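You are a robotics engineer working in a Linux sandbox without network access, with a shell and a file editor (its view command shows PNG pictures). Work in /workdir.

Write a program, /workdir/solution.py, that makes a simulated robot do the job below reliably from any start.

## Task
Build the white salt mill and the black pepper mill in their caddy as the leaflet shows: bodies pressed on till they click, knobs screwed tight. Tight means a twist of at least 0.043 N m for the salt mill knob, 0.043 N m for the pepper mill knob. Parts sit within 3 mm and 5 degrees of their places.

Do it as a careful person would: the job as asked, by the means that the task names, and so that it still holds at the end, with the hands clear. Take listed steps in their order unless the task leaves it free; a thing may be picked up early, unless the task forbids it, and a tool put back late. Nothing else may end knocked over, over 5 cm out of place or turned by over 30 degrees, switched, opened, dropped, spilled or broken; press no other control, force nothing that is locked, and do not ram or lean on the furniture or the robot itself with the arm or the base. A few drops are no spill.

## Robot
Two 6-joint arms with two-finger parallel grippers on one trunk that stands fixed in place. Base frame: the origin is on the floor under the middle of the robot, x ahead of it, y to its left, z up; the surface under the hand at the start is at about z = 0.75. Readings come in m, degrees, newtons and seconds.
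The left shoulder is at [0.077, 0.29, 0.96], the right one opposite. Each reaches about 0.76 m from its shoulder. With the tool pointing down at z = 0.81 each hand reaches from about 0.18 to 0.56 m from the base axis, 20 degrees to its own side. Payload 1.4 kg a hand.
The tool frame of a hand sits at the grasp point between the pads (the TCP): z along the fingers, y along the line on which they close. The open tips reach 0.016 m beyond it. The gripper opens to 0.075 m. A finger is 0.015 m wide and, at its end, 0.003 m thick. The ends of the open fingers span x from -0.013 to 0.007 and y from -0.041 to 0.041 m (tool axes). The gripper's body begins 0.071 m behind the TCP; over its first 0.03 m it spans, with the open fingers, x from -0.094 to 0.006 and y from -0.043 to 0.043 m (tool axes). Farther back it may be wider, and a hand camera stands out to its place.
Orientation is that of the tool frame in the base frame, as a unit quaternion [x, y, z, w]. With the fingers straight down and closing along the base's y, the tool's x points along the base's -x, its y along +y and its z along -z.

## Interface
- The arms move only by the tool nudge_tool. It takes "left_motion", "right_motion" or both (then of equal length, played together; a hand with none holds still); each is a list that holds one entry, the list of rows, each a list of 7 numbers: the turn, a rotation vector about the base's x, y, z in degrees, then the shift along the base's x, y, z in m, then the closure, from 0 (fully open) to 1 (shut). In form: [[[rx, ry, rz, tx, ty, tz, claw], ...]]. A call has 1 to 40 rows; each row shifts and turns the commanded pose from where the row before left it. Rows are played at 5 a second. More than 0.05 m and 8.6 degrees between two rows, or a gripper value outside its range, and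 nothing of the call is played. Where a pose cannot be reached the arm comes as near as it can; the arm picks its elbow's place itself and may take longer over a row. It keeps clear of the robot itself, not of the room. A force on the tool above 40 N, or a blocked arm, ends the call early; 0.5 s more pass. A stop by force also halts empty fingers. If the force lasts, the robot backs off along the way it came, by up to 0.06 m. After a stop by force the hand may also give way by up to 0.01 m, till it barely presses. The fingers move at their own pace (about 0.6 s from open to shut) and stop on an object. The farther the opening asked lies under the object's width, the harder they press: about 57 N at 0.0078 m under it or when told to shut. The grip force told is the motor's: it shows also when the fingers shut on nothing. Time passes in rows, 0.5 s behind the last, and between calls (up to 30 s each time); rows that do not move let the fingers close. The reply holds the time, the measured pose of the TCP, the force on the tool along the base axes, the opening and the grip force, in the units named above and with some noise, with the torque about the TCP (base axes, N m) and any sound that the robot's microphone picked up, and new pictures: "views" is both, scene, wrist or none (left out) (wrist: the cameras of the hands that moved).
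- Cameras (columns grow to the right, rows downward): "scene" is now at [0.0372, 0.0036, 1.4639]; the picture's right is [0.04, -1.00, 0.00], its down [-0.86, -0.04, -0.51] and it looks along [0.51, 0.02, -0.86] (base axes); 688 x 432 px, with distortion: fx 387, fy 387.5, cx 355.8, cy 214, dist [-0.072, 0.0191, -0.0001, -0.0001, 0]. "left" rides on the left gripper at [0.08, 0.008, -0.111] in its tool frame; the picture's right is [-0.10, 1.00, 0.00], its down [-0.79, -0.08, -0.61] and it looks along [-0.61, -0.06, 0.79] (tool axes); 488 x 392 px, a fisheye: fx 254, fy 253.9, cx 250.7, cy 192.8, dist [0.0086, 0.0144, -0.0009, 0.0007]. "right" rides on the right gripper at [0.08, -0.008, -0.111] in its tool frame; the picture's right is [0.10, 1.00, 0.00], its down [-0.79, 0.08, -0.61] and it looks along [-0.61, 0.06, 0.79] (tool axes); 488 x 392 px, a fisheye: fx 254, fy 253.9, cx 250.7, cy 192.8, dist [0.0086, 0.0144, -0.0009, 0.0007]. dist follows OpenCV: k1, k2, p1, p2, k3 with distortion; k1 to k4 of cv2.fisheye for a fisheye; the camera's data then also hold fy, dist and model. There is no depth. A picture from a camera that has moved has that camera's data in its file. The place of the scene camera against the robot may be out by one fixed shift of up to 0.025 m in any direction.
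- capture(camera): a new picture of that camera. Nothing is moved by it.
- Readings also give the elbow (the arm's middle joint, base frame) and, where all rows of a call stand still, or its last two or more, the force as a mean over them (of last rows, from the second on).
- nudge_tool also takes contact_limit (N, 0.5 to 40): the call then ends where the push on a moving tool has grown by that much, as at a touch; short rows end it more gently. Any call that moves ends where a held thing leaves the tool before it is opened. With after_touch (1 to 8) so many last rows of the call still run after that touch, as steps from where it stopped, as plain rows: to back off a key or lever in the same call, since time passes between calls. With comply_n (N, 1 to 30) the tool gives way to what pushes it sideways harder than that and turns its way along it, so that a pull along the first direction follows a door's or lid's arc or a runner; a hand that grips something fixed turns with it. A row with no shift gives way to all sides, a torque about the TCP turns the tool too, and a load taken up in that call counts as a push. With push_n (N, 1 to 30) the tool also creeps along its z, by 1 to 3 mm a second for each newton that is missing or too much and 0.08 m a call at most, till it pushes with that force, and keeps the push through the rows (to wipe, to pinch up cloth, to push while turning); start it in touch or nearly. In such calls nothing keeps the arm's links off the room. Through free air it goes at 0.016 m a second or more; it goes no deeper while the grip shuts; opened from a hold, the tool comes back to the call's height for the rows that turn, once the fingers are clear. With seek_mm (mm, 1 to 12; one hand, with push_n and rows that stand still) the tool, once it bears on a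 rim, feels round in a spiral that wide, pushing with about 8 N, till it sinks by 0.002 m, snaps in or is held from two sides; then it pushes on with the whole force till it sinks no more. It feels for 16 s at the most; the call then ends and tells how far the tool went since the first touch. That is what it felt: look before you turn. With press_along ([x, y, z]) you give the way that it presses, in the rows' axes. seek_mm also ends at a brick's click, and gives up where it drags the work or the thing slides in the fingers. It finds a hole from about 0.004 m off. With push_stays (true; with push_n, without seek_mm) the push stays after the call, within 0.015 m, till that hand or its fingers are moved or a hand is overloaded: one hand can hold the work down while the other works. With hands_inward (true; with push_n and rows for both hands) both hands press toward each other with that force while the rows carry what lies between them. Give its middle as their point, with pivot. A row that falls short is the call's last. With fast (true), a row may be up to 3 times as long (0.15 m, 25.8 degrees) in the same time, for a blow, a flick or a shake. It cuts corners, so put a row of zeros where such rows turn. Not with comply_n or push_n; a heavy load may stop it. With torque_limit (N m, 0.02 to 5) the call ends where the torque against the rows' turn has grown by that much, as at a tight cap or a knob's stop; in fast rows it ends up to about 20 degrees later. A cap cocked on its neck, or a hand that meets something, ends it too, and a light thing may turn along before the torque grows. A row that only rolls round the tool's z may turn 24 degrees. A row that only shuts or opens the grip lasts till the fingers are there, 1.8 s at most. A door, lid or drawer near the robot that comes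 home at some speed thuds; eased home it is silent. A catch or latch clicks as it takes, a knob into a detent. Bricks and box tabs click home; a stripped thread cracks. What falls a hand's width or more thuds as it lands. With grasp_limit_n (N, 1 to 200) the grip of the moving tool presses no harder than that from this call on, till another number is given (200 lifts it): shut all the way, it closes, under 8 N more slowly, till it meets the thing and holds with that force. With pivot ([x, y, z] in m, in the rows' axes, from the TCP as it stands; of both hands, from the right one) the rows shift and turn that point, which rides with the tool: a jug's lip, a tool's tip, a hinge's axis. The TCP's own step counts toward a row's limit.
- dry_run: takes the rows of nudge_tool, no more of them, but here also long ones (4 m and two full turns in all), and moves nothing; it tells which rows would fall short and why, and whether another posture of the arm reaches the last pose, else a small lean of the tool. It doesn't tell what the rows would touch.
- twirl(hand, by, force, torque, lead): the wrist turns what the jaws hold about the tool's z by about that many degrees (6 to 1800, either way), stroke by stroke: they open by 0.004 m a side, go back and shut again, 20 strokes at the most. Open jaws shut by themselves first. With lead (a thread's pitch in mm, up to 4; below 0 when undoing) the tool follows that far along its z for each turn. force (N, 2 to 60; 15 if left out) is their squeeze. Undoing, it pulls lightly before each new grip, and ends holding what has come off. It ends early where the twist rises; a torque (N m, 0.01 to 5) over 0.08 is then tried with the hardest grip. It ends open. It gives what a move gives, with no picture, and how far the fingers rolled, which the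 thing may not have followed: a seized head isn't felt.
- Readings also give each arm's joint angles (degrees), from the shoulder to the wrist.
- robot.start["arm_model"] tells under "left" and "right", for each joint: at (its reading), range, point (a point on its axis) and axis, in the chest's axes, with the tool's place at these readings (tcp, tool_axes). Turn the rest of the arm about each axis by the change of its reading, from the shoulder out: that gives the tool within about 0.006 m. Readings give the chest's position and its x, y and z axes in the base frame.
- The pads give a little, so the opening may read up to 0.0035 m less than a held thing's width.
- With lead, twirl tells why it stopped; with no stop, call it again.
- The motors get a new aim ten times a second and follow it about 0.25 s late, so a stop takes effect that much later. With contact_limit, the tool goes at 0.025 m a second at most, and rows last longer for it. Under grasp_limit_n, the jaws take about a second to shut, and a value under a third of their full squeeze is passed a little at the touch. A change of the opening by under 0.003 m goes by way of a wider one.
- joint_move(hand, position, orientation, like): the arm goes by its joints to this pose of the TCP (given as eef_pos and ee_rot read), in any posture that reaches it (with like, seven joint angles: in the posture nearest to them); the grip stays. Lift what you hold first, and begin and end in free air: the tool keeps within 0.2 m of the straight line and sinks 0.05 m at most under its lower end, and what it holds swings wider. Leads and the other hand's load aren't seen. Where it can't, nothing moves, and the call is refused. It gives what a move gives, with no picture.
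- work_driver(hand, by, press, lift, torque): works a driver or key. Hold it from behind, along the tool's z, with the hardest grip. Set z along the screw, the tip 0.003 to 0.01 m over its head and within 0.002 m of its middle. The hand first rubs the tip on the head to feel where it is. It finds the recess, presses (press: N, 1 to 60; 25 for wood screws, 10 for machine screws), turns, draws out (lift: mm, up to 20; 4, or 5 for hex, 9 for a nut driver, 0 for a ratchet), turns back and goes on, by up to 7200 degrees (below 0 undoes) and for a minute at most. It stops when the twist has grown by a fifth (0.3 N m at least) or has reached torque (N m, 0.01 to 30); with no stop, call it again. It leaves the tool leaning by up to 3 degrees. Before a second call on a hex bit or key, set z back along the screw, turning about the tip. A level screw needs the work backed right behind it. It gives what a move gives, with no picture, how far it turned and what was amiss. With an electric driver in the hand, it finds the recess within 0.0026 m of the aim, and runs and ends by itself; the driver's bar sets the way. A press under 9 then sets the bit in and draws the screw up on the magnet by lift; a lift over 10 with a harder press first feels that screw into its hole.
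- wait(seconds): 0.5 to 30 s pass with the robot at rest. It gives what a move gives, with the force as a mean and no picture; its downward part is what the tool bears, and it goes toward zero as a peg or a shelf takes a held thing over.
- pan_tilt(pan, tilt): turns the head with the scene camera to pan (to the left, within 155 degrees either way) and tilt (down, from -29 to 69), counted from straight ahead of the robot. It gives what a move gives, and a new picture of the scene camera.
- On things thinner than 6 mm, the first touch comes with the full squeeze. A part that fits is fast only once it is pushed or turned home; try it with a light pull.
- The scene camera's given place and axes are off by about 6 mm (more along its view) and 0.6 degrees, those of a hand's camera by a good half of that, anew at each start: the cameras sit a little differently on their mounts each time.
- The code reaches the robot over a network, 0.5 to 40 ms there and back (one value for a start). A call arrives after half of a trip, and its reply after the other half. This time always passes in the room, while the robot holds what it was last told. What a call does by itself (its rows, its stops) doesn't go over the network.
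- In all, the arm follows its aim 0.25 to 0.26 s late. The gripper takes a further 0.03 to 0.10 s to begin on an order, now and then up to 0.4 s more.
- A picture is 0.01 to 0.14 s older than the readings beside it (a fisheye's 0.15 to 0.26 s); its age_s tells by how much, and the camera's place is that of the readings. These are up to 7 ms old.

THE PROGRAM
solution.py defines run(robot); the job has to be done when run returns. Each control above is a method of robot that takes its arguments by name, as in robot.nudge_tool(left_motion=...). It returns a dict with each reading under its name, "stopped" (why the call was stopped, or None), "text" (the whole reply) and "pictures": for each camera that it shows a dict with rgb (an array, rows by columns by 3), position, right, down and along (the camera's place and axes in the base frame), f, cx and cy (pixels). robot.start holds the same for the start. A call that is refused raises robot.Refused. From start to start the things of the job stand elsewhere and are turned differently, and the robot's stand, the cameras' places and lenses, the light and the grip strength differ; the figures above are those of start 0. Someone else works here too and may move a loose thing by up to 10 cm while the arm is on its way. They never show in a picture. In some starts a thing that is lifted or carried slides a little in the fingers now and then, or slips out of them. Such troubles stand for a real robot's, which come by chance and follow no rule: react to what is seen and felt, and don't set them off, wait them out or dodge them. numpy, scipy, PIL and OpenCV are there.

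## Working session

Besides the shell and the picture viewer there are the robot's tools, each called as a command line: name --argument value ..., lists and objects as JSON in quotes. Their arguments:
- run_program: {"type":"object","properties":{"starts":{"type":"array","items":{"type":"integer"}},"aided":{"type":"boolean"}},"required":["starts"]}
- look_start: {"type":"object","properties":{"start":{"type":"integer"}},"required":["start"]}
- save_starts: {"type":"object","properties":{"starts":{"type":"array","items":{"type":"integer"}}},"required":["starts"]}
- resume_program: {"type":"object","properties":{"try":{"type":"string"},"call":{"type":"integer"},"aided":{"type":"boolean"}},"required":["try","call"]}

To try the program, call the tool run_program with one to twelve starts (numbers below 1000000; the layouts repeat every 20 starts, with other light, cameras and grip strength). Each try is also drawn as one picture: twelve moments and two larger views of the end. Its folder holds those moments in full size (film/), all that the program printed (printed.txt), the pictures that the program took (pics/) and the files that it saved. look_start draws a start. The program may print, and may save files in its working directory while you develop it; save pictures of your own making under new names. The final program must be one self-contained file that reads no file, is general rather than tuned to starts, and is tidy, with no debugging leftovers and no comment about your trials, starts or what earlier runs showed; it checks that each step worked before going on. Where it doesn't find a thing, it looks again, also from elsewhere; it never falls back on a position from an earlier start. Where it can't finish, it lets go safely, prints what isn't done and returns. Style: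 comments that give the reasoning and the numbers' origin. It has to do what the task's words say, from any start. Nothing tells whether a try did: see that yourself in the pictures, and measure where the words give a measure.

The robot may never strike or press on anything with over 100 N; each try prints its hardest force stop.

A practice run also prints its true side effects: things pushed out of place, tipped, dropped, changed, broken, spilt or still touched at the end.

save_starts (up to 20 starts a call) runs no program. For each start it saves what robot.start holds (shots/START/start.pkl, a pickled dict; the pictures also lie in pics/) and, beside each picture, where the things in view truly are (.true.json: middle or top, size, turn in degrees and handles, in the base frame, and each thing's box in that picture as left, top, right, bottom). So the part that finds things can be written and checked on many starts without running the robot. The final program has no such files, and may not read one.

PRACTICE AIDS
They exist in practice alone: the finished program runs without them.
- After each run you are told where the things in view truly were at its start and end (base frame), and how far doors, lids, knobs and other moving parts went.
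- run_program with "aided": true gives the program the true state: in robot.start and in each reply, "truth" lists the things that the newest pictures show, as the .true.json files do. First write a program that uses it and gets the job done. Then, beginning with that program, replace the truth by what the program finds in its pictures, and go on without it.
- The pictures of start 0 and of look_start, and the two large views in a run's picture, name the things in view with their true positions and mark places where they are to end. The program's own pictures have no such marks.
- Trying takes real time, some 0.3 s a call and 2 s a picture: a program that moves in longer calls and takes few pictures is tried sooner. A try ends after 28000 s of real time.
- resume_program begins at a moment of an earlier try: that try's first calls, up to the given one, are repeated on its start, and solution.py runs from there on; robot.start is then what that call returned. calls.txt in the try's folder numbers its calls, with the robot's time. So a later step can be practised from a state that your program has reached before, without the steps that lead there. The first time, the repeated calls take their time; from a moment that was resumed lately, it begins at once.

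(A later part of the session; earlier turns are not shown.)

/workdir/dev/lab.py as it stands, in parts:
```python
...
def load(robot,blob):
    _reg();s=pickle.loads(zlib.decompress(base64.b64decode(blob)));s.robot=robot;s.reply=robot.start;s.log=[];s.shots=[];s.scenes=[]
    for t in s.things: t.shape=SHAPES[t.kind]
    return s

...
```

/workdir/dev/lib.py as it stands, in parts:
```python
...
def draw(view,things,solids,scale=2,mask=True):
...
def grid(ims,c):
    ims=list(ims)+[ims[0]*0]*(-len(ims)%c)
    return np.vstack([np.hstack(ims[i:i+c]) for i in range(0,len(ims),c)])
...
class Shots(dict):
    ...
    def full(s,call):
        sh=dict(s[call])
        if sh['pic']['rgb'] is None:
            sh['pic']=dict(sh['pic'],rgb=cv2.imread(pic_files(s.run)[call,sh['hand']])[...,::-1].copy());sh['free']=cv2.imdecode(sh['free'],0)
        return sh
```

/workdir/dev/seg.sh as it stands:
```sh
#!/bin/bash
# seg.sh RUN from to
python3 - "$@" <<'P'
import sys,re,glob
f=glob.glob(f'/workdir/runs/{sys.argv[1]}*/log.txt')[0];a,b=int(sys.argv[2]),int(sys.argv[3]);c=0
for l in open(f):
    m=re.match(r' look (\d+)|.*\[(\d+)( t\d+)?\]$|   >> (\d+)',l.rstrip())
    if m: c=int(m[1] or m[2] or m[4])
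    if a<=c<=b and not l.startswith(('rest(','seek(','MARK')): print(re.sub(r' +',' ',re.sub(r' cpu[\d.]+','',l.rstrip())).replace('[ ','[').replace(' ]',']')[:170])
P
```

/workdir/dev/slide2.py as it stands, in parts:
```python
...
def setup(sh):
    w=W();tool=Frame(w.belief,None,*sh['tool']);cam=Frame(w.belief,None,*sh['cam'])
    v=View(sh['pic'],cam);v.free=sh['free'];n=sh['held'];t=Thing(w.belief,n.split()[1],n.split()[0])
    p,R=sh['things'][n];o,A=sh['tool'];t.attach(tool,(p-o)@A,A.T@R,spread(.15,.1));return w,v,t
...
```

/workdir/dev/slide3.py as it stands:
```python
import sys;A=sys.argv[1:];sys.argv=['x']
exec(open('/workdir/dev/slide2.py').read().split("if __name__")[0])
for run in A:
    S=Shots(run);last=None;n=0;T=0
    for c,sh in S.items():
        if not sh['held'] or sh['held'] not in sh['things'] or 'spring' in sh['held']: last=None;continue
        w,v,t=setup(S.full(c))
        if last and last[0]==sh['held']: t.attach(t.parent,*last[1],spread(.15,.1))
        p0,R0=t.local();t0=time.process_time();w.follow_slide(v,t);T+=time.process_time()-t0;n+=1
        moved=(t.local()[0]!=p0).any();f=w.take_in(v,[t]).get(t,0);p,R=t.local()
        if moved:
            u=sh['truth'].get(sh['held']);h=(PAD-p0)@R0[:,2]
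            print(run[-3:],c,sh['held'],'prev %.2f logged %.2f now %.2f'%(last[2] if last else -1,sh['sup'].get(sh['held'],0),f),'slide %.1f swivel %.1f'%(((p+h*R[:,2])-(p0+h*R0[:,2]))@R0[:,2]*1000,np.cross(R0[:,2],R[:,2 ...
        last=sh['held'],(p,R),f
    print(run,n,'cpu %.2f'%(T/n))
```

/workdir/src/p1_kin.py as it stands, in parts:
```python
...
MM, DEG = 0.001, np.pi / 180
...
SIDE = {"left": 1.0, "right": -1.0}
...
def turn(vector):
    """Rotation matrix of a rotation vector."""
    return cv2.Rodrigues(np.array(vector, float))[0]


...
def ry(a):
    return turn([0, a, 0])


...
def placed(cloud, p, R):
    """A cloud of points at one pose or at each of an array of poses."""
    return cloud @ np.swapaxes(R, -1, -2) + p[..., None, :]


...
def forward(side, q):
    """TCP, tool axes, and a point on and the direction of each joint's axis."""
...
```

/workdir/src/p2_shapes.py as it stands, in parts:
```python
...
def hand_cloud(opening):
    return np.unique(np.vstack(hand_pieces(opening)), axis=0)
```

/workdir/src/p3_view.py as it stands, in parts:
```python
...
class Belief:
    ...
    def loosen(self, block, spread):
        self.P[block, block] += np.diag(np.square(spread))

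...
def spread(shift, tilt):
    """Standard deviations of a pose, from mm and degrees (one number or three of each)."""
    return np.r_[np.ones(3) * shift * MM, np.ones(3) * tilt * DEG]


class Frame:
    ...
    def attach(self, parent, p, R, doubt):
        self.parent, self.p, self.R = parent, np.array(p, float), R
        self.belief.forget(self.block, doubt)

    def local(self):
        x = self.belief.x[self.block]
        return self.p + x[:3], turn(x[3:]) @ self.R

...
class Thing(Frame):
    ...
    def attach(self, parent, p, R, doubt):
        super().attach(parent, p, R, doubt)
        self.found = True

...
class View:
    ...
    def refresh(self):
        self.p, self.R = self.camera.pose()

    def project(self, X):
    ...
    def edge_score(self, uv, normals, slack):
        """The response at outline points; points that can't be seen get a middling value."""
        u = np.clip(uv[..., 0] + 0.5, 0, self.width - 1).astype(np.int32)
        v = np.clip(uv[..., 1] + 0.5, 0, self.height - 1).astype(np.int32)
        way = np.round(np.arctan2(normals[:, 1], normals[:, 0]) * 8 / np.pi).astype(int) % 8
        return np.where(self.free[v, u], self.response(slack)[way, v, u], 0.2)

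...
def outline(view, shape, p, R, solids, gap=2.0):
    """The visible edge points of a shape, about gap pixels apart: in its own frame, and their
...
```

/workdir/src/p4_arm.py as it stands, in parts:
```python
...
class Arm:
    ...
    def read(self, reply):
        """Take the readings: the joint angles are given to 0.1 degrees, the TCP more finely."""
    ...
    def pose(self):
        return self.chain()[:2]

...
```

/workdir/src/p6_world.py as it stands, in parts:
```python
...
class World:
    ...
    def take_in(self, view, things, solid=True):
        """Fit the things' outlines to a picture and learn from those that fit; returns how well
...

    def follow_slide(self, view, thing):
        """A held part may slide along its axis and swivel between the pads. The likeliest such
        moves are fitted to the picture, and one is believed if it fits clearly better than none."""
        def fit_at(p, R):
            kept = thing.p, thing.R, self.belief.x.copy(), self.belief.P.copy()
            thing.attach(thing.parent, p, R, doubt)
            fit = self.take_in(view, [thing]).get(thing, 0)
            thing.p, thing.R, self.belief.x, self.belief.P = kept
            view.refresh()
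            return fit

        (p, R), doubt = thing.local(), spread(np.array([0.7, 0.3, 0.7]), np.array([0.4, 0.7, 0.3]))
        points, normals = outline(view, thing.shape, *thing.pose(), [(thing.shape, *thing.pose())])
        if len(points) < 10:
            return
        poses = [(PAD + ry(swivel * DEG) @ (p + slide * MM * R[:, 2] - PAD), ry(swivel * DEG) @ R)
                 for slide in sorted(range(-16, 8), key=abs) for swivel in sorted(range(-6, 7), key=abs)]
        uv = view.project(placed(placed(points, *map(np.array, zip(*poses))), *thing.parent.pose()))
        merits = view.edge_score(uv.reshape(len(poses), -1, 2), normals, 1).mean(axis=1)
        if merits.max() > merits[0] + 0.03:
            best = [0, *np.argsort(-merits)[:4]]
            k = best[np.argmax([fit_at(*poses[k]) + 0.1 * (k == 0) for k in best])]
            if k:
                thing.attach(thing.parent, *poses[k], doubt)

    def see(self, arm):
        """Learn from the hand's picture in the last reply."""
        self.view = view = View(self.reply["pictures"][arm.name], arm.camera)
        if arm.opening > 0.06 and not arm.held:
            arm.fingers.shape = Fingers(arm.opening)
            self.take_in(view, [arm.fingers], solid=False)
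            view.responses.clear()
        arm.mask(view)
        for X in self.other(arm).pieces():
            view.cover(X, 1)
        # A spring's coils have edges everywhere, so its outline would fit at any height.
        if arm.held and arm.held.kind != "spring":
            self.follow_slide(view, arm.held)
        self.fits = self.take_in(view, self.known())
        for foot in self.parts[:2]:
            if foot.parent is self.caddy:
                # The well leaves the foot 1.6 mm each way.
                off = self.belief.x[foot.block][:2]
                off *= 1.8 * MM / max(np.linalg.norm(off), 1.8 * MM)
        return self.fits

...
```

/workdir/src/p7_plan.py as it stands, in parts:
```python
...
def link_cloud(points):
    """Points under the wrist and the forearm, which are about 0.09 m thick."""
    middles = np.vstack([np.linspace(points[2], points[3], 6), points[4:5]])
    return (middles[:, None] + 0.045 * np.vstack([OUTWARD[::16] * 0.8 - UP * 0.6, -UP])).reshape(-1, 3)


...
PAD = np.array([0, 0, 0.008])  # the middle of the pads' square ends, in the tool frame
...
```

```bash
cd /workdir; export OMP_NUM_THREADS=1; dev/seg.sh 024_start138 90 125 | cut -c1-150; cat > /tmp/z.py <<'E'
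import sys;A=sys.argv[1:];sys.argv=['x']
exec(open('/workdir/dev/slide2.py').read().split("if __name__")[0])
S=Shots(A[0]);ims=[]
for c in A[1:]:
    w,v,t=setup(S.full(int(c)))
    im=draw(v,[t],[(t.shape,*t.pose())],4,mask=False);u,y=v.project(t.pose()[0])[0].astype(int);ims.append(im[(y-45)*4:(y+55)*4,(u-50)*4:(u+50)*4])
cv2.imwrite('/workdir/tmp/a.png',grid(ims,4))
E
python3 - <<'E'
import pickle
print([ (s['call']) for s in pickle.load(open('/workdir/runs/024_start138/shots.pkl','rb')) if s['held']=='salt ring'][:12])
E
```

```text
 look 90 r [0.2 -0. 0.2] [0.1 -0. -0.1] lag0.1 w27.2 psh:74 | pepper shaft err [1.1 2. -0.5] tilt 0/0.3 rel [0. 0. 4.6]
 done fit cpu 8
fit(salt ring) [90 t248]
fetch(salt ring) [90 t248]
take(left salt ring) [90 t248]
surround left salt ring lean -0 yaw 7 [90]
 look 92 l [-0.8 -0.2 0.3] [-0.2 0.1 0.] lag1.1 w58.7 sri:89 | salt ring err [1.2 3.8 -0.] tilt 0/0.0
 look 93 l [-0.6 -0.3 -0.1] [-0.1 0.1 -0.1] lag0.0 w58.7 sri:86 | salt ring err [1.1 3.9 -0.] tilt 0/0.0
 steer 2 [-0.6 0.3 -0.6] [0. 0. 0.2]
 look 97 l [0.4 -0.2 -0.2] [0. -0.1 -0.1] lag0.3 w35.6 sri:82 | salt ring err [0.4 4.1 -0.4] tilt 0/0.2 inhand [0.3 -4.2 12.3]
put_down(left) [97 t272]
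carry(left) [97 t272]
 look 98 l [0.1 0.3 -0.1] [0.1 -0. -0.] lag0.3 w35.0 sri:73 | salt ring err [0.6 2.9 -0.1] tilt 2/0.5 inhand [-2.7 -2.4 12.7]
 look 99 l [-1.1 -0.3 -0.8] [0. 0.1 -0.1] lag0.1 w35.0 sri:75 | salt ring err [0.5 2.4 -0.4] tilt 1/0.1 inhand [-2.5 -2. 12.5]
 look 100 l [0. -0. -0.] [0. -0. 0.] lag0.6 w35.0 sri:68 | salt ring err [0.4 2.4 -0.] tilt 1/0.0 inhand [-2.7 -2. 12.9]
let_go(left) [100 t282]
 look 102 l [0.3 0.2 0.1] [-0. -0. -0.1] lag0.2 w55.1 sri:81 | salt ring err [0.4 2.2 -0.] tilt 0/0.0
take(right salt ring) [102 t287]
surround right salt ring lean -25 yaw 98 [102]
 look 104 r [1.2 2. 0.5] [0.5 -0.3 0.1] lag-0.0 w59.3 sri:95 | salt ring err [0.4 2.2 -0.] tilt 0/0.0
 look 105 r [0.3 0.5 0.] [0.1 0. -0.] lag0.1 w59.3 sri:89 | salt ring err [0.4 2.1 -0.] tilt 0/0.0
 steer 1 [-1. -0.2 -0.4] [-0.5 0. 0.2]
 look 108 r [0.6 -0.2 0.1] [0. -0.1 -0.1] lag0.7 w35.7 sri:89 | salt ring err [0.6 2. 0.7] tilt 0/0.1 inhand [-1.9 1. 16.]
carry(right) [108 t307]
 look 110 r [0. 0.1 -0.1] [-0.2 0. -0.] lag0.3 w35.1 sri:37 | salt ring err [0.7 1.5 4.3] tilt 3/0.9 inhand [-6.6 -0.1 17.8] rel [-1. 2. 145.6]
 steer 0 [-1.1 0.8 0.8] [-0.4 0.8 -0.]
 look 111 r [0.3 0.3 -0.3] [-0. 0. -0.1] lag0.7 w35.1 sri:36 | salt ring err [0.4 2.1 4.1] tilt 3/0.1 inhand [-7.1 0.3 17.5] rel [3. -1. 82.5]
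 look 112 r [0.4 -0.2 -0.2] [-0.1 0. -0.1] lag0.2 w35.1 sri:47 | salt ring err [1.1 2.4 3.1] tilt 2/0.4 inhand [-7.1 -0.3 16.5] rel [2. -1. 43.6]
enter(right) [112 t326]
 look 113 r [0.3 -0.2 -0.2] [0. 0. -0.1] lag0.3 w35.1 sri:56 | salt ring err [0.8 2.6 2.9] tilt 2/0.4 inhand [-7.1 -0. 16.2] rel [0. -1. 24.6]
 steer 1 [-0.1 -0.1 -1.4] [0.1 -0.2 -0.7]
nod(right) [114 t330]
 look 115 r [-0.2 -0.1 -0.2] [-0. 0. 0.] lag0.3 w35.1 sri:56 | salt ring err [1.3 1.6 2.5] tilt 2/0.2 inhand [-6.2 -0.7 16.3] rel [0. 1. 16.6]
feel(right) [115 t331]
 look 116 r [-0.4 0. -0.5] [0. 0.1 0.] lag1.0 w35.1 sri:54 | salt ring err [-0. 0.5 2.2] tilt 2/0.4 inhand [-4.8 0.3 16.7] rel [0. 1. 16.6]
feel(right) [116 t336]
 look 117 r [0.4 -0.1 -0.1] [0. -0. -0.1] lag0.8 w35.1 sri:54 | salt ring err [0.5 2.1 3.2] tilt 1/0.7 inhand [-6.8 0.2 16.9] rel [0. -1. 15.6]
feel(right) [117 t341]
 look 118 r [-0.2 0.1 -0.2] [0. 0. -0.] lag1.3 w35.1 sri:58 | salt ring err [0.7 0.6 2.2] tilt 2/0.2 inhand [-5.1 -0.4 16.7] rel [0. 0. 16.6]
nod(right) [118 t346]
 look 119 r [0.5 -0.1 0.4] [-0.1 -0.1 -0.] lag0.2 w35.1 sri:55 | salt ring err [0.3 1.4 2.4] tilt 2/1.0 inhand [-5.8 0.2 16.5] rel [3. 0. 25.6]
 steer 1 [0.1 0. -0.3] [0.3 -0.5 -0.3]
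nod(right) [120 t351]
 look 121 r [0. 0.1 0.2] [-0. 0. -0.] lag0.1 w35.1 sri:59 | salt ring err [0.7 2.1 2.] tilt 2/0.4 inhand [-6.3 0. 15.9] rel [0. 0. 16.6]
feel(right) [121 t352]
 look 122 r [-0.4 0.1 -0.5] [0. 0.1 0.] lag1.2 w35.1 sri:57 | salt ring err [0.1 1.2 2.1] tilt 2/0.1 inhand [-5.5 0.4 16.5] rel [1. 0. 16.6]
feel(right) [122 t357]
 look 123 r [-0. -0. 0.2] [0. -0. 0.] lag1.2 w35.1 sri:58 | salt ring err [0.7 0.3 2.8] tilt 2/0.4 inhand [-5.2 -0.4 17.5] rel [0. 0. 15.6]
feel(right) [123 t362]
 look 124 r [-0.1 -0.1 -0.2] [0. 0. -0.] lag1.2 w35.1 sri:58 | salt ring err [0.2 0.2 1.9] tilt 2/0.1 inhand [-4.6 0.1 16.8] rel [0. 0. 16.6]
nod(right) [124 t367]
 look 125 r [0.2 -0.3 -0.1] [-0.1 -0. -0.] lag0.2 w34.7 sri:46 | salt ring err [0.5 1.7 5.7] tilt 3/0.9 inhand [-7.6 0.1 19.6] rel [2. -1. 21.6]
 steer 4 [0.3 0.9 2.2] [0. -0. -1.2]
[97, 98, 99, 100, 108, 110, 111, 112, 113, 115, 116, 117]
```

```bash
cd /workdir; export OMP_NUM_THREADS=1; python3 /tmp/z.py 024_start138 108 110 111 113
```

```text
(no output)
```

View /workdir/tmp/a.png

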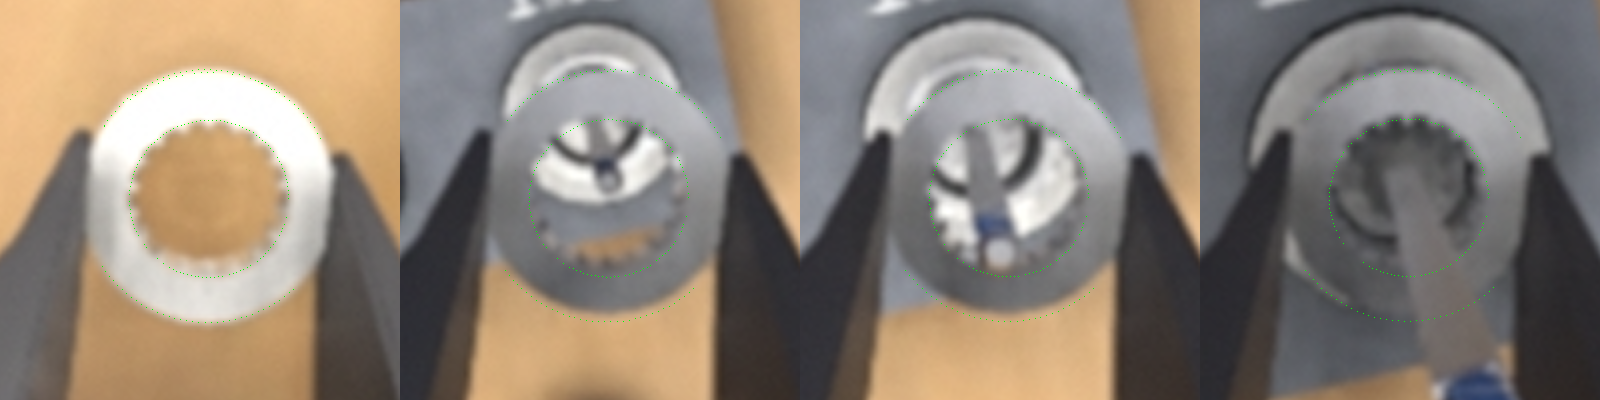

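```bash
cd /workdir; export OMP_NUM_THREADS=1; cat > /tmp/z2.py <<'E'
import sys;A=sys.argv[1:];sys.argv=['x']
exec(open('/workdir/dev/slide2.py').read().split("if __name__")[0])
rng=np.random.default_rng(0)
for a in A:
    run,c0,c=a.split(':');S=Shots('024_start'+run);sh0=S.full(int(c0));w0,v0,t0=setup(sh0);p0,R0=t0.local()
    out=[]
    for k in range(60):
        w,v,t=setup(S.full(int(c)));sw=turn(rng.standard_normal(3)*[1,3,1]*DEG*(k>0))
        t.attach(t.parent,PAD+sw@(p0-PAD)+R0[:,2]*rng.standard_normal()*3*MM*(k>0),sw@R0,spread(1,1))
        f=w.take_in(v,[t])[t]
        if k==0: print('stay %.2f'%f)
        w.belief.loosen(t.block,spread(1,1));f=w.take_in(v,[t])[t];p,R=t.local()
        h=(PAD-p0)@R0[:,2]
        d=((p+h*R[:,2])-(p0+h*R0[:,2]))*1000
        out.append((f,np.array([d@np.cross([0,1,0],R0[:,2]),d[1],d@R0[:,2]]),np.cross(R0[:,2],R[:,2])/DEG))
    out.sort(key=lambda o:-o[0]);print(a,sh0['held'],'ref',sh0['sup'][sh0['held']].round(2),'axis',R0[:,2])
    for o in out[:12:4]: print('  %.2f'%o[0],'across,y,along',o[1],'swivel',o[2])
E
python3 /tmp/z2.py 138:108:110 138:108:111 138:108:112 131:169:170 131:246:247
```

```text
stay 0.61
138:108:110 salt ring ref 0.9 axis [ 0.43 -0.   -0.9 ]
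  0.69 across,y,along [-0.7   0.02 -2.49] swivel [ 0.74 -2.89  0.35]
  0.68 across,y,along [-0.44  0.   -2.87] swivel [ 0.25 -0.4   0.12]
  0.66 across,y,along [-0.38 -0.09 -3.74] swivel [-0.41 -1.76 -0.19]
stay 0.63
138:108:111 salt ring ref 0.9 axis [ 0.43 -0.   -0.9 ]
  0.73 across,y,along [-0.68 -0.12 -2.94] swivel [-0.47 -3.84 -0.22]
  0.70 across,y,along [-0.59  0.01 -3.37] swivel [ 0.21 -4.31  0.1 ]
  0.68 across,y,along [-0.91 -0.26 -2.29] swivel [-1.02 -5.21 -0.48]
stay 0.55
138:108:112 salt ring ref 0.9 axis [ 0.43 -0.   -0.9 ]
  0.62 across,y,along [-0.24 -0.01 -4.72] swivel [-0.43 -4.86 -0.2 ]
  0.61 across,y,along [-0.27 -0.16 -3.1 ] swivel [-0.38 -0.48 -0.18]
  0.61 across,y,along [-0.31 -0.09 -4.6 ] swivel [-0.38 -6.54 -0.18]
stay 0.74
131:169:170 pepper body ref 0.88 axis [-0.26  0.   -0.97]
  0.84 across,y,along [0.23 0.13 0.59] swivel [-0.65  2.63  0.18]
  0.83 across,y,along [0.22 0.08 0.61] swivel [-0.65  2.63  0.18]
  0.83 across,y,along [0.16 0.1  0.67] swivel [-0.63  2.61  0.18]
stay 0.61
131:246:247 pepper body ref 0.9 axis [-0.42  0.01 -0.91]
  0.88 across,y,along [-1.18  0.01  3.72] swivel [-0.13  3.21  0.08]
  0.87 across,y,along [-1.15  0.01  3.7 ] swivel [-0.14  3.22  0.08]
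  0.87 across,y,along [-1.2   0.01  3.73] swivel [-0.14  3.19  0.08]
```

```bash
cd /workdir; export OMP_NUM_THREADS=1; python3 - <<'E'
import re
s=open('src/p6_world.py').read()
a=s.index('    def follow_slide');b=s.index('    def see(')
s=s[:a]+'''    def follow_slide(self, view, thing):
        """A held part may slide along its axis and swivel between the pads. Where its outline fits
        badly, the likeliest such moves are tried, and one is believed if it fits clearly better."""
        def fit_at(*pose):
            kept = thing.p, thing.R, self.belief.x.copy(), self.belief.P.copy()
            if pose:
                thing.attach(thing.parent, *pose, doubt)
            fit = self.take_in(view, [thing]).get(thing, 1)
            thing.p, thing.R, self.belief.x, self.belief.P = kept
            view.refresh()
            return fit

        (p, R), doubt, least = thing.local(), spread(np.array([1, 0.3, 1]), np.array([0.4, 1, 0.3])), fit_at() + 0.13
        if least > 0.8:
            return
        poses = [(PAD + ry(swivel * DEG) @ (p + slide * MM * R[:, 2] - PAD), ry(swivel * DEG) @ R)
                 for slide in range(-16, 8) for swivel in range(-6, 7)]
        points, normals = outline(view, thing.shape, *thing.pose(), [(thing.shape, *thing.pose())])
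        uv = view.project(placed(placed(points, *map(np.array, zip(*poses))), *thing.parent.pose()))
        merits = view.edge_score(uv.reshape(len(poses), -1, 2), normals, 1).mean(axis=1)
        fit, pose = max(((fit_at(*pose), pose) for pose in [(p, R), *(poses[k] for k in np.argsort(-merits)[:4])]),
                        key=lambda pair: pair[0])
        if fit > least:
            thing.attach(thing.parent, *pose, doubt)

'''+s[b:]
open('src/p6_world.py','w').write(s)
s=open('dev/slide3.py').read()
s=s.replace("moved=(t.local()[0]!=p0).any()","moved=w.belief.P[t.block,t.block][0,0]>.5e-6")
open('dev/slide3.py','w').write(s)
E
(python3 dev/slide3.py 024_start1{28,29,30,31,32,33} > /tmp/s1.txt 2>&1 &  python3 dev/slide3.py 024_start1{34,35,36,37,38,39} > /tmp/s2.txt 2>&1; wait); cat /tmp/s1.txt /tmp/s2.txt
```

```text
024_start128 132 cpu 0.12
024_start129 69 cpu 0.07
024_start130 73 cpu 0.09
131 170 pepper body prev 0.88 logged 0.47 now 0.79 slide 0.6 swivel 2.6 tilt true 2 was 0.2 now 2.4
131 247 pepper body prev 0.90 logged 0.33 now 0.87 slide 3.7 swivel 3.2 tilt true 3 was 0.6 now 3.7
131 261 pepper body prev 0.79 logged 0.46 now 0.76 slide 0.3 swivel 2.1 tilt true 3 was 0.6 now 4.0
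131 373 pepper head prev 0.75 logged 0.58 now 0.70 slide -0.4 swivel 1.5 tilt true 0 was 0.5 now 1.7
024_start131 162 cpu 0.07
132 172 salt body prev 0.76 logged 0.52 now 0.75 slide 0.0 swivel -1.5 tilt true 0 was 1.9 now 0.6
024_start132 81 cpu 0.06
133 271 pepper head prev 0.59 logged 0.59 now 0.65 slide -0.6 swivel 1.8 tilt true 1 was 0.5 now 1.9
133 372 pepper knob prev 0.85 logged 0.64 now 0.78 slide -0.0 swivel 3.7 tilt true 1 was 0.8 now 3.7
024_start133 124 cpu 0.19
134 187 pepper body prev 0.70 logged 0.51 now 0.69 slide -0.7 swivel 2.0 tilt true 2 was 0.8 now 1.2
024_start134 67 cpu 0.10
024_start135 123 cpu 0.24
024_start136 73 cpu 0.11
137 95 salt ring prev 0.66 logged 0.74 now 0.79 slide -1.0 swivel -3.3 tilt true 2 was 1.0 now 3.2
137 209 salt head prev 0.63 logged 0.28 now 0.72 slide -0.9 swivel -0.6 tilt true 1 was 0.3 now 0.5
024_start137 82 cpu 0.09
138 110 salt ring prev 0.90 logged 0.37 now 0.63 slide -1.4 swivel 0.3 tilt true 3 was 0.9 now 0.6
138 125 salt ring prev 0.66 logged 0.47 now 0.68 slide -4.9 swivel -0.5 tilt true 3 was 0.9 now 0.4
138 174 salt ring prev 0.63 logged 0.21 now 0.84 slide -1.3 swivel 0.1 tilt true 3 was 0.7 now 2.2
024_start138 121 cpu 0.16
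139 196 pepper body prev 0.72 logged 0.57 now 0.72 slide -0.0 swivel 1.8 tilt true 1 was 0.2 now 1.9
139 197 pepper body prev 0.72 logged 0.73 now 0.71 slide 0.1 swivel -1.6 tilt true 1 was 1.2 now 1.3
024_start139 92 cpu 0.17
```

```bash
cd /workdir; export OMP_NUM_THREADS=1; cat dev/heads.py | head -30; python3 dev/heads.py 024 | cut -c1-330
```

```text
exec(open('/workdir/dev/ent.py').read().split("if __name__")[0])
for f in sorted(glob.glob(f'/workdir/runs/{sys.argv[1]}*/log.txt')):
    S=Shots(f.split('/')[-2]);out='';last=None
    for c in sorted(S):
        sh=S[c]
        if sh['held'] and sh['held'].endswith('head'):
            m=sh['held'].split()[0];b,t,tilt,new=rel(sh);T=sh['truth'];s=T[m+' shaft']
            if 105<t[2]<123 and np.hypot(*t[:2])<10:
                tip=(np.array(s['centre'])-T[m+' foot']['centre'])[:2]*1000*1.8
                out+=' %d%s/%d(%.0f,%.0f|%.0f,%.0f)%s'%(wrap(T[sh['held']]['yaw']-s['yaw'],90),'' if s['call']==c else '?',s['yaw'],*t[:2],*tip,'IN' if t[2]<117 else '')
        elif out: print(f.split('start')[1][:3],c,out);out=''
128 308  -14/-99(3,0|4,0) -23/-113(3,0|4,0) -38/-120(4,1|4,0) 30/-121(3,0|4,0) 34/-114(3,1|4,2) 44/-101(2,2|2,2) -24/-101(1,0|2,0)
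128 330  33/-101(2,1|2,2) 10/-100(-2,-1|-2,0)IN 10/-100(-1,-1|-2,0)IN
128 358  -36/-42(2,1|2,2) 32/-42(5,2|5,4) 9/-42(-3,-1|-2,-2)IN 8/-41(-1,-1|0,0)IN
129 214  11/-134(0,1|0,2)IN 10/-133(-1,0|-2,0)IN
129 247  -30/-80(0,0|0,0) 40/-83(1,0|2,0) 16/-82(1,0|0,0) -7/-81(-1,-1|0,0)IN -7/-81(-1,0|-2,0)IN
130 216  30/-54(2,-1|2,-2) 8/-54(-2,2|-2,2)IN 8/-54(0,2|0,2)IN
130 236  -2/-61(0,0|-2,2)IN -2/-61(-1,0|-2,2)IN
131 353  -36/-61(1,-1|2,0) 32/-62(3,-1|4,-2) 9/-61(-1,2|-2,2)IN 9/-61(-1,2|0,2)IN
131 379  -27/-51(2,2|2,2) -45/-56(4,3|5,4) 21/-55(5,2|5,2) -3/-53(-2,-1|-2,0)IN -3/-53(-3,-2|-4,-2)IN
132 239  11/-65(-2,1|-2,2)IN 9/-63(1,-1|0,0)IN
132 278  -40/-52(3,1|4,2) 26/-51(4,1|4,2) 4/-51(-2,-1|-2,-2)IN 4/-51(-1,-1|-2,0)IN
133 214  27/-104(3,-2|4,-2) 4/-104(-0,1|0,0)IN 4/-104(-0,-0|0,0)IN
133 298  41/-76(1,0|2,0) 17/-75(1,-2|2,-2) -6/-74(-3,-1|-4,-2)IN -6/-74(-3,0|-2,0)IN 0/-80(-2,-1|-2,0)IN 0/-80(-1,-1|-2,-2)IN 0/-80(1,-1|2,0)IN -2/-78(-1,-0|0,-2)IN 0/-79(-2,2|-2,2)IN 1/-80(1,-1|2,0)IN 0/-79(-2,-0|-2,0)IN
133 335  -19/-82(2,-2|2,-2) -31/-93(2,-1|4,-2) -36/-110(2,-1|2,-2) 31/-110(3,-2|4,-2) 39/-106(5,-0|5,0) -29/-106(2,-1|2,-2) -6/-107(-0,1|0,0)IN -6/-107(-1,1|0,0)IN
134 213  6/-105(-2,1|-2,2)IN 6/-105(-2,1|-2,2)IN
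134 238  -1/-119(-0,-1|0,0)IN -1/-119(0,-1|0,0)IN
135 306  -13/-101(-2,-1|-2,-2)IN -10/-104(-1,-1|0,-2)IN 0/-114(-2,-0|-2,0)IN
135 325  4/-104(2,-1|2,0)IN 4/-104(2,0|2,0)IN
136 218  0/-65(0,1|0,0)IN -1/-65(-1,0|0,0)IN
136 252  10/-76(-2,-2|-2,-2)IN 10/-76(-0,-1|0,0)IN
137 231  1/-56(-1,-2|0,-2)IN 0/-56(-1,-2|0,-2)IN 0/-55(-2,-3|-2,-4)IN
137 259  -43/-129(2,-3|2,-4) 26/-131(2,-1|4,0) 1/-129(-3,-1|-2,0)IN 2/-129(-1,1|0,2)IN
138 316  -7/-169(-1,-1|0,0)IN -8/-169(-2,-1|-2,-2)IN
138 342  -43/-108(3,-1|4,0) 24/-108(4,1|4,0) 0/-106(0,-1|0,-2)IN 0/-106(-0,-1|0,0)IN
139 230  16/-85(2,-2|2,-2) -6/-85(-1,1|0,0)IN -6/-85(-1,0|0,0)IN
139 278  -15/-59(0,-2|0,-2) -31/-66(2,-2|2,-2) 42/-71(4,-4|4,-4) 16/-68(3,-2|4,-2) 14/-55(2,-1|2,0) 17/-35(4,-1|5,-2) 31/-26(5,-4|5,-5)
139 312  -25/-26(2,1|4,2) -41/-33(3,2|4,2) 28/-35(2,0|4,0) 6/-35(-0,-3|0,-4)IN 5/-34(-1,-2|0,-2)IN
```

```bash
cd /workdir; export OMP_NUM_THREADS=1; python3 dev/ent.py 024 head 420 | cut -c1-420 | head -40
```

```text
128 s278 n(-3,-1,128.8|-2,-1,128.5 t1) n(3,1,119.9|3,0,119.5 t1) n(3,0,120.3|3,0,120.5 t2) n(4,1,120.6|4,1,120.5 t1) n(4,1,119.8|3,0,120.5 t2) n(4,1,120.4|3,1,120.5 t2) n(3,3,120.5|2,2,120.5 t2) n(2,0,120.4|1,0,120.5 t1) X
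128 s316 n(-2,-2,128.9|-2,-2,128.5 t2) n(3,2,121.2|2,1,120.5 t1) n(-1,-0,109.4|-2,-1,109.5 t0) n(-1,-0,95.1|-0,-1,95.5 t1) 
128 p339 n(-3,-0,130.1|-3,0,129.5 t1) n(1,2,121.1|2,1,120.5 t2) n(6,3,120.6|5,2,120.5 t3) n(-2,-1,110.3|-3,-1,110.5 t1) n(0,0,95.0|-1,-0,95.5 t1) 
129 s201 n(-2,1,128.4|-3,1,128.5 t1) n(1,1,113.9|0,1,114.5 t1) n(-0,-0,93.7|-1,0,94.5 t1) 
129 p224 n(-2,-2,126.7|-2,-2,126.5 t2) n(1,0,120.8|0,0,120.5 t1) n(2,1,120.9|1,0,120.5 t1) n(1,1,119.5|1,0,119.5 t1) n(-0,-0,110.5|-1,-1,110.5 t0) n(0,-1,94.8|-0,-1,94.5 t0) 
130 s201 n(-2,1,129.8|-3,2,129.5 t1) n(3,-2,120.5|2,-1,120.5 t2) n(-1,1,110.5|-2,2,110.5 t0) n(0,-0,95.5|-1,0,95.5 t1) 
130 p224 n(-2,-0,129.9|-3,-0,129.5 t2) n(-0,1,114.8|0,0,114.5 t1) n(-1,-0,94.7|-1,-0,94.5 t1) 
131 s336 n(-2,2,128.0|-2,3,127.5 t1) n(2,-2,120.9|1,-1,120.5 t1) n(4,-3,120.6|3,-1,120.5 t2) n(-0,1,110.5|-1,2,110.5 t0) n(-0,0,94.7|-0,1,94.5 t0) 
131 p361 n(-2,-2,127.3|-3,-2,126.5 t2) n(2,2,120.8|2,2,120.5 t2) n(5,4,121.1|4,3,120.5 t2) n(6,4,120.2|5,2,119.5 t2) n(-0,0,110.4|-2,-1,110.5 t0) n(-0,-0,95.0|-1,-1,94.5 t1) 
132 s226 n(-2,0,132.7|-3,0,132.5 t0) n(-1,1,110.1|-2,1,110.5 t1) n(-1,0,96.0|-1,0,95.5 t0) 
132 p258 n(-2,-1,130.8|-2,-1,130.5 t1) n(3,2,121.0|3,1,120.5 t2) n(4,2,120.4|4,1,120.5 t2) n(-1,-1,112.3|-2,-1,112.5 t0) n(1,1,94.9|-0,1,93.5 t1) 
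133 s199 n(-2,0,126.2|-2,0,125.5 t1) n(4,-2,121.2|3,-2,120.5 t1) n(-1,1,112.1|-0,1,111.5 t0) n(-1,0,95.4|-1,0,94.5 t1) 
133 p225 n(-2,0,129.9|-3,0,129.5 t1) n(2,0,121.2|1,0,120.5 t3) n(3,-1,120.2|1,-2,119.5 t3) n(-2,-1,110.5|-3,-1,110.5 t2) n(0,0,98.6|-1,0,97.5 t2) f(-2,1,98.5|-2,1,98.5 t2) f(-0,-0,98.6|-0,-1,98.5 t2) f(-3,-0,98.8|-2,0,97.5 t2) n(-3,-1,106.6|-2,-1,106.5 t2) n(-0,-0,98.8|-1,0,98.5 t2) f(-1,0,98.5|-0,1,98.5 t2) f(-2,0,98.4|-1,-1,97.5 t2) f(-3,0,98.6|-2,-0,97.5 t2) n(-1,-0,108.7|-1,-1,108.5 t3) n(2,-1,98.8|1,-2,97.5 t2) 
133 p306 n(-1,1,128.8|-0,0,128.5 t1) n(2,-1,120.2|2,-2,119.5 t2) n(3,-1,120.7|2,-1,120.5 t2) n(3,-2,120.8|2,-1,120.5 t2) n(3,-2,120.6|3,-2,120.5 t1) n(5,-0,121.0|5,-0,120.5 t2) n(3,-2,120.6|2,-1,120.5 t2) n(0,1,113.6|-0,1,113.5 t1) n(-1,0,94.7|-1,1,94.5 t0) 
134 s200 n(-2,1,129.2|-3,2,129.5 t1) n(-1,0,112.6|-2,1,113.5 t1) n(-1,0,94.0|-2,1,93.5 t0) 
134 p227 n(-3,1,125.9|-3,0,125.5 t2) n(-0,-1,112.4|-0,-1,112.5 t1) n(0,0,95.0|-0,0,93.5 t1) 
135 s283 n(-4,4,128.5|-6,3,128.5 t2) n(-1,-1,113.2|-2,-1,113.5 t1) n(-1,0,100.5|-3,0,100.5 t1) f(-2,2,100.5|-4,2,100.5 t1) f(-2,1,100.9|-4,2,99.5 t1) f(-2,2,97.5|-3,2,95.5 t1) n(1,-0,108.1|-2,-0,108.5 t2) n(-1,1,100.1|-3,-0,100.5 t1) f(-0,2,100.6|-2,1,99.5 t1) f(-2,2,96.3|-3,1,95.5 t1) 
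135 p316 n(-2,-1,128.1|-1,-2,127.5 t2) n(1,0,112.2|2,-1,112.5 t0) n(-1,-0,95.5|-0,-1,94.5 t1) 
136 s204 n(-2,-0,130.8|-2,-1,130.5 t1) n(1,2,114.9|0,1,114.5 t2) n(-1,-0,94.9|-1,-1,93.5 t0) 
136 p240 n(-2,-3,129.6|-1,-3,129.5 t2) n(-2,-2,112.8|-2,-2,112.5 t1) n(-0,0,94.8|1,-0,94.5 t1) 
137 s210 n(-2,-0,132.4|-4,-2,131.5 t1) n(-0,-0,112.8|-1,-2,112.5 t1) n(-1,-0,101.1|-3,-2,100.5 t1) f(-1,-1,101.3|-3,-2,99.5 t1) f(-1,-0,101.2|-3,-2,99.5 t1) f(-2,-1,101.4|-3,-2,99.5 t1) n(-1,-2,106.0|-2,-3,105.5 t2) n(0,-0,101.1|-2,-2,100.5 t2) f(-1,0,96.3|-2,-0,94.5 t1) 
137 p239 n(-2,1,130.3|-2,0,130.5 t1) n(3,-2,120.8|2,-3,120.5 t2) n(3,-2,120.0|2,-1,120.5 t2) n(-3,-1,112.4|-3,-1,112.5 t1) n(-0,1,95.0|-0,0,94.5 t1) 
138 s304 n(-2,-0,131.0|-3,-1,130.5 t2) n(-0,-0,112.7|-1,-1,112.5 t1) n(-1,0,94.7|-1,-0,94.5 t1) 
138 p323 n(-2,-1,130.6|-1,-1,130.5 t2) n(3,-0,120.9|3,-1,120.5 t1) n(3,1,120.2|4,1,119.5 t1) n(-1,-1,110.9|0,-1,110.5 t0) n(-1,1,95.3|-0,0,94.5 t1) 
139 s212 n(-2,2,131.7|-2,2,131.5 t1) n(3,-2,120.3|2,-2,119.5 t2) n(-1,0,112.7|-1,1,112.5 t1) n(1,2,100.5|1,2,100.5 t1) f(1,1,100.4|0,2,100.5 t1) f(-2,0,95.6|-2,1,93.5 t0) 
139 p237 n(-2,1,128.7|-3,0,128.5 t2) n(2,-3,119.4|0,-2,119.5 t2) n(4,-3,120.1|2,-2,120.5 t2) n(5,-5,120.5|4,-4,120.5 t2) n(4,-4,119.6|3,-2,119.5 t2) n(3,-3,119.3|2,-1,119.5 t1) n(6,-2,119.5|4,-1,119.5 t2) n(7,-4,120.3|5,-4,120.5 t2) X
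139 p286 n(-1,-2,131.4|-1,-2,131.5 t1) n(3,2,120.5|2,1,120.5 t2) n(4,3,121.0|3,2,120.5 t2) n(3,1,120.6|2,0,120.5 t2) n(-0,-2,110.8|-0,-3,110.5 t0) n(-1,-0,94.9|-1,-0,94.5 t1) 
```

```bash
cd /workdir; for d in runs/024_start13{0,2,4,5,6,7,8,9}; do echo "== $d"; awk '/^tighten/{p=1; printf "\n%s ", $0} p&&/^surround/{printf "{%s %s %s %s} ", $2,$4,$6,$8} p&&/^strokes/{printf "sweep %s: ", $8} p&&/twist/{printf "%s ", $2} p&&/yaws/{printf "(k%s s%s %s) ", $3,$7,$4} p&&/SETBACK/{printf "%s ", $0}' $d/log.txt; echo; done
```

```text
== runs/024_start130

tighten(salt) [420 t1216] {left head 90 -105} sweep 60: {right knob 25 15} 0.023 (k6 s89 z899) 0.033 (k-52 s86 z899) 0.030 (k-112 s86 z899) 0.037 (k-170 s87 z898) 0.030 (k132 s87 z898) 0.013 (k73 s87 z898) 0.033 (k15 s87 z898) 0.053 (k-44 s87 z898) 0.137 (k-57 s88 z898) 0.173 
tighten(pepper) [493 t1362] {right head 80 75} sweep 38: {left knob 30 -38} 0.040 (k-45 s-121 z898) 0.023 (k-81 s-123 z898) 0.060 (k-116 s-123 z898) 0.027 (k-151 s-123 z898) 0.047 (k176 s-124 z898) 0.057 (k142 s-123 z898) 0.057 (k105 s-123 z898) 0.087 (k68 s-124 z898) 0.163 (k49 s-124 z898) 0.197 
== runs/024_start132

tighten(salt) [522 t1424] {left head 90 -83} sweep 45: {right knob 35 52} 0.050 (k36 s8? z899) 0.050 (k-6 s8? z899) 0.053 (k-50 s8? z899) 0.047 (k-92 s8? z899) 0.057 (k-135 s8? z899) 0.017 (k-177 s8? z899) 0.060 (k140 s8? z899) 0.063 (k96 s8? z899) 0.047 (k52 s8? z899) 0.043 (k9 s8? z899) 0.047 (k-34 s8? z898) 0.030 (k-76 s8? z898) 0.053 (k-121 s8? z898) 0.043 (k-165 s8? z898) 0.053 SETBACK 639 Trying to tighten the salt knob: the salt knob doesn't get tight. 
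tighten(salt) [646 t1636] {left head 90 -83} sweep 45: {right knob 35 52} 0.050 (k151 s8? z898) 0.057 (k109 s8? z898) 0.087 (k79 s8? z898) 0.087 (k79 s8? z898) SETBACK 684 Trying to tighten the salt knob: stopped in row 8 (right hand): the held thing left the tool; the commanded pose is now the measured one. 
tighten(salt) [693 t1734] {left head 90 -83} sweep 45: {right knob 35 52} 
== runs/024_start134

tighten(salt) [436 t1227] {right head 90 90} sweep 60: {left knob 20 23} 0.033 (k124 s38? z899) 0.040 (k66 s38? z899) 0.027 (k7 s38? z899) 0.063 (k-51 s38? z898) 0.047 (k-110 s38? z898) 0.040 (k-171 s38? z898) 0.027 (k130 s38? z898) 0.077 (k72 s38? z898) 0.187 (k58 s38? z898) 0.240 
tighten(pepper) [514 t1380] {right head 90 98} sweep 60: {left knob 20 23} 0.007 (k32 s129 z899) 0.030 (k-27 s124 z898) 0.027 (k-84 s125 z898) 0.053 (k-142 s124 z898) 0.043 (k158 s124 z898) 0.047 (k101 s124 z898) 0.127 (k69 s123 z898) 0.113 
== runs/024_start135

tighten(salt) [513 t1488] {right head 80 105} sweep 38: {left knob 20 23} 0.393 (k-136 s42 z899) 0.437 (k-170 s41 z899) 0.050 (k163 s45 z899) 0.053 (k141 s44 z899) 0.047 (k116 s42 z899) 0.040 (k95 s43 z899) 0.057 (k77 s45 z898) 0.070 (k52 s42 z898) 0.070 (k46 s50 z898) 0.037 (k26 s42 z898) 0.053 (k15 s48 z898) 0.047 (k0 s45 z898) 0.010 (k-21 s45 z898) 0.050 (k-45 s43 z898) 0.050 SETBACK 637 Trying to tighten the salt knob: the salt knob doesn't get tight. 
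tighten(salt) [644 t1704] {right head 80 105} sweep 45: {left knob 15 -45} SETBACK 655 Trying to tighten the salt knob: the hand doesn't get to the salt knob. 
== runs/024_start136

tighten(salt) [472 t1323] {right head 90 23} sweep 68: {left knob 25 -15} 0.010 (k-121 s-48? z899) 0.033 (k172 s-48? z899) 0.050 (k106 s-48? z899) 0.030 (k40 s-48? z899) 0.050 (k-26 s-48? z899) 0.013 (k-93 s-48? z898) 0.000 (k-158 s-48? z898) 0.033 (k136 s-48? z898) 0.033 (k69 s-48? z898) 0.170 (k45 s-48? z898) 0.180 
tighten(pepper) [564 t1496] {right head 90 98} sweep 45: {left knob 35 23} 0.037 (k-83 s51 z898) 0.050 (k-128 s51 z898) 0.057 (k-169 s50 z898) 0.150 (k165 s49 z898) 0.183 
== runs/024_start137

tighten(salt) [447 t1273] {right head 90 105} sweep 52: {left knob 20 38} 0.020 (k10 s-115 z898) 0.050 (k-40 s-115 z898) 0.040 (k-91 s-115 z898) 0.047 (k-143 s-115 z898) 0.050 (k167 s-115 z898) 0.083 (k118 s-115 z898) 0.220 (k114 s-112 z898) 0.217 
tighten(pepper) [512 t1399] {right head 90 90} sweep 68: {left knob 25 15} 0.033 (k-157 s124 z899) 0.047 (k137 s123 z898) 0.023 (k70 s123 z898) 0.047 (k4 s124 z898) 0.030 (k-61 s123 z898) 0.213 (k-109 s123 z898) 0.227 
== runs/024_start138

tighten(salt) [544 t1531] {left head 90 -90} sweep 60: {right knob 25 45} 0.033 (k102 s-17 z900) 0.067 (k44 s-17 z899) 0.057 (k-14 s-18 z899) 0.007 (k-73 s-19 z899) 0.030 (k-132 s-18 z899) 0.057 (k171 s-18 z899) 0.047 (k113 s-19 z899) 0.047 (k56 s-18 z899) 0.027 (k-3 s-19 z899) 0.037 (k-63 s-19 z898) 0.030 (k-120 s-19 z898) 0.067 (k180 s-19 z898) 0.033 (k120 s-19 z898) 0.120 (k63 s-19 z898) 0.090 SETBACK 647 Trying to tighten the salt knob: the salt knob doesn't get tight. 
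tighten(salt) [654 t1741] {left head 90 -90} 
== runs/024_start139

tighten(salt) [569 t1514] {left head 90 -83} sweep 30: {right knob 45 52} 0.027 (k-12 s-134? z898) 0.117 (k-39 s-134? z898) 0.167 
tighten(pepper) [601 t1572] {right head 90 90} sweep 45: {left knob 35 -8} 0.013 (k156 s-157? z899) 0.050 (k111 s-157? z899) 0.047 (k68 s-157? z899) 0.010 (k22 s-157? z898) 0.067 (k-20 s-157? z898) 0.030 (k-64 s-157? z898) 0.030 (k-108 s-157? z898) 0.060 (k-152 s-157? z898) 0.053 (k167 s-157? z898) 0.057 (k125 s-157? z898) 0.200 (k113 s-157? z898) 0.197 
```

```bash
cd /workdir; export OMP_NUM_THREADS=1; grep -h "SETBACK" runs/024*/log.txt runs/022*/log.txt | cut -c1-200; cat > /tmp/z3.py <<'E'
exec(open('/workdir/dev/lib.py').read())
import re
# smallest distance from the trunk's axis of hand and links, over all logged readings
for f in sorted(glob.glob('/workdir/runs/024*/log.pkl')):
    L=pickle.load(open(f,'rb'));best=[]
    for k,r in enumerate(L):
        for h,side in SIDE.items():
            a=np.array(r[h+'_joint angles'])[[0,1,3,4,5,6]];q=(a-[0,0,90,90,90,0])*[-side,1,1,1,side,side]*DEG
            p,R,pts,_=forward(side,q);X=placed(hand_cloud(.05),p,R);Y=link_cloud(pts)
            i=np.hypot(X[:,0],X[:,1]).argmin()
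            best.append((np.hypot(*X[i,:2]),np.hypot(Y[:,0],Y[:,1]).min(),k,h,X[i],q/DEG,r.get('stopped')))
    best.sort(key=lambda b:b[0]);print(f[14:26],*[np.round(x,3) if not isinstance(x,(str,type(None))) else x for x in best[0]])
    for b in best:
        if b[-1] and 'body' in b[-1]: print('   STOP',b)
E
python3 /tmp/z3.py | cut -c1-260
```

```text
SETBACK 90 Trying to fit the pepper foot: the pepper foot doesn't go in.
SETBACK 300 Trying to fit the salt head: the salt head doesn't go over the shaft's square.
SETBACK 131 Trying to fit the pepper spring: the hand doesn't get to the pepper spring.
SETBACK 459 Trying to tighten the salt knob: the hand doesn't get to the salt knob.
SETBACK 477 Trying to tighten the salt knob: the hand doesn't get to the salt knob.
SETBACK 494 Trying to tighten the salt knob: the hand doesn't get to the salt knob.
SETBACK 512 Trying to tighten the salt knob: the hand doesn't get to the salt knob.
SETBACK 531 Trying to tighten the salt knob: the hand doesn't get to the salt knob.
SETBACK 550 Trying to tighten the salt knob: the hand doesn't get to the salt knob.
SETBACK 233 Trying to fit the pepper body: the pepper body doesn't go in.
SETBACK 302 Trying to fit the pepper body: the pepper body doesn't go in.
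SETBACK 245 Trying to fit the pepper head: the pepper head slipped out of the fingers.
SETBACK 639 Trying to tighten the salt knob: the salt knob doesn't get tight.
SETBACK 684 Trying to tighten the salt knob: stopped in row 8 (right hand): the held thing left the tool; the commanded pose is now the measured one.
SETBACK 14 Trying to fit the salt foot: something near the salt foot has been moved.
SETBACK 290 Trying to fit the pepper head: the pepper head doesn't go in.
SETBACK 696 Trying to tighten the salt knob: the salt knob doesn't get tight.
SETBACK 215 Trying to fit the pepper head: something near the pepper head has been moved.
SETBACK 88 Trying to fit the pepper foot: the pepper foot doesn't go in.
SETBACK 272 Trying to fit the salt head: something near the salt head has been moved.
SETBACK 637 Trying to tighten the salt knob: the salt knob doesn't get tight.
SETBACK 655 Trying to tighten the salt knob: the hand doesn't get to the salt knob.
SETBACK 227 Trying to fit the pepper head: the fingers didn't close on the pepper head.
SETBACK 21 Trying to fit the salt foot: a pose was out of reach.
SETBACK 170 Trying to fit the salt ring: the salt ring doesn't go in.
SETBACK 289 Trying to fit the salt head: the salt head slipped out of the fingers.
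SETBACK 647 Trying to tighten the salt knob: the salt knob doesn't get tight.
SETBACK 270 Trying to fit the pepper head: the pepper head doesn't go over the shaft's square.
SETBACK 489 Trying to screw down the pepper knob: stopped in row 2 (left hand): the held thing left the tool; the commanded pose is now the measured one.
024_start128 0.278 0.18 218 right [0.27 0.04 0.91] [ 57.1  54.8 -29.9 -52.4   2.8   6.3] None
024_start129 0.211 0.16 92 left [ 0.2  -0.07  0.95] [-62.1  45.4   1.9 -43.1  25.9 -76.9] None
024_start130 0.175 0.22 0 left [0.17 0.03 1.13] [-44.7  18.2 -11.3  -7.8   0.5  44.3] None
024_start131 0.189 0.139 316 left [ 0.18 -0.07  0.88] [-67.   34.6   5.7 -80.7  31.5  35.1] None
024_start132 0.235 0.211 158 left [0.22 0.07 0.96] [-47.5  21.9  11.8 -60.7   1.3   5.7] None
024_start133 0.244 0.238 300 left [0.23 0.08 0.87] [-38.1  30.2  24.5 -75.4   7.3  22.1] None
024_start134 0.198 0.229 221 left [0.18 0.09 0.89] [-41.4  23.8  34.  -72.7   3.4  26.1] None
024_start135 0.193 0.17 206 right [0.19 0.02 0.96] [ 59.6  18.9  12.3 -76.7 -15.9 -14.7] None
024_start136 0.227 0.209 184 left [0.2  0.1  0.92] [-48.2  13.5  30.5 -78.5   2.    2. ] None
024_start137 0.226 0.244 532 left [0.22 0.06 0.99] [-35.9   9.3  20.6 -44.7  19.9  47.8] None
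024_start138 0.203 0.2 34 right [ 0.18 -0.09  0.85] [ 51.   26.9  34.8 -89.8  -4.2  -7.4] None
024_start139 0.238 0.258 0 left [0.21 0.12 1.07] [-29.1  12.    3.7 -16.4  -0.6  28.9] None
```

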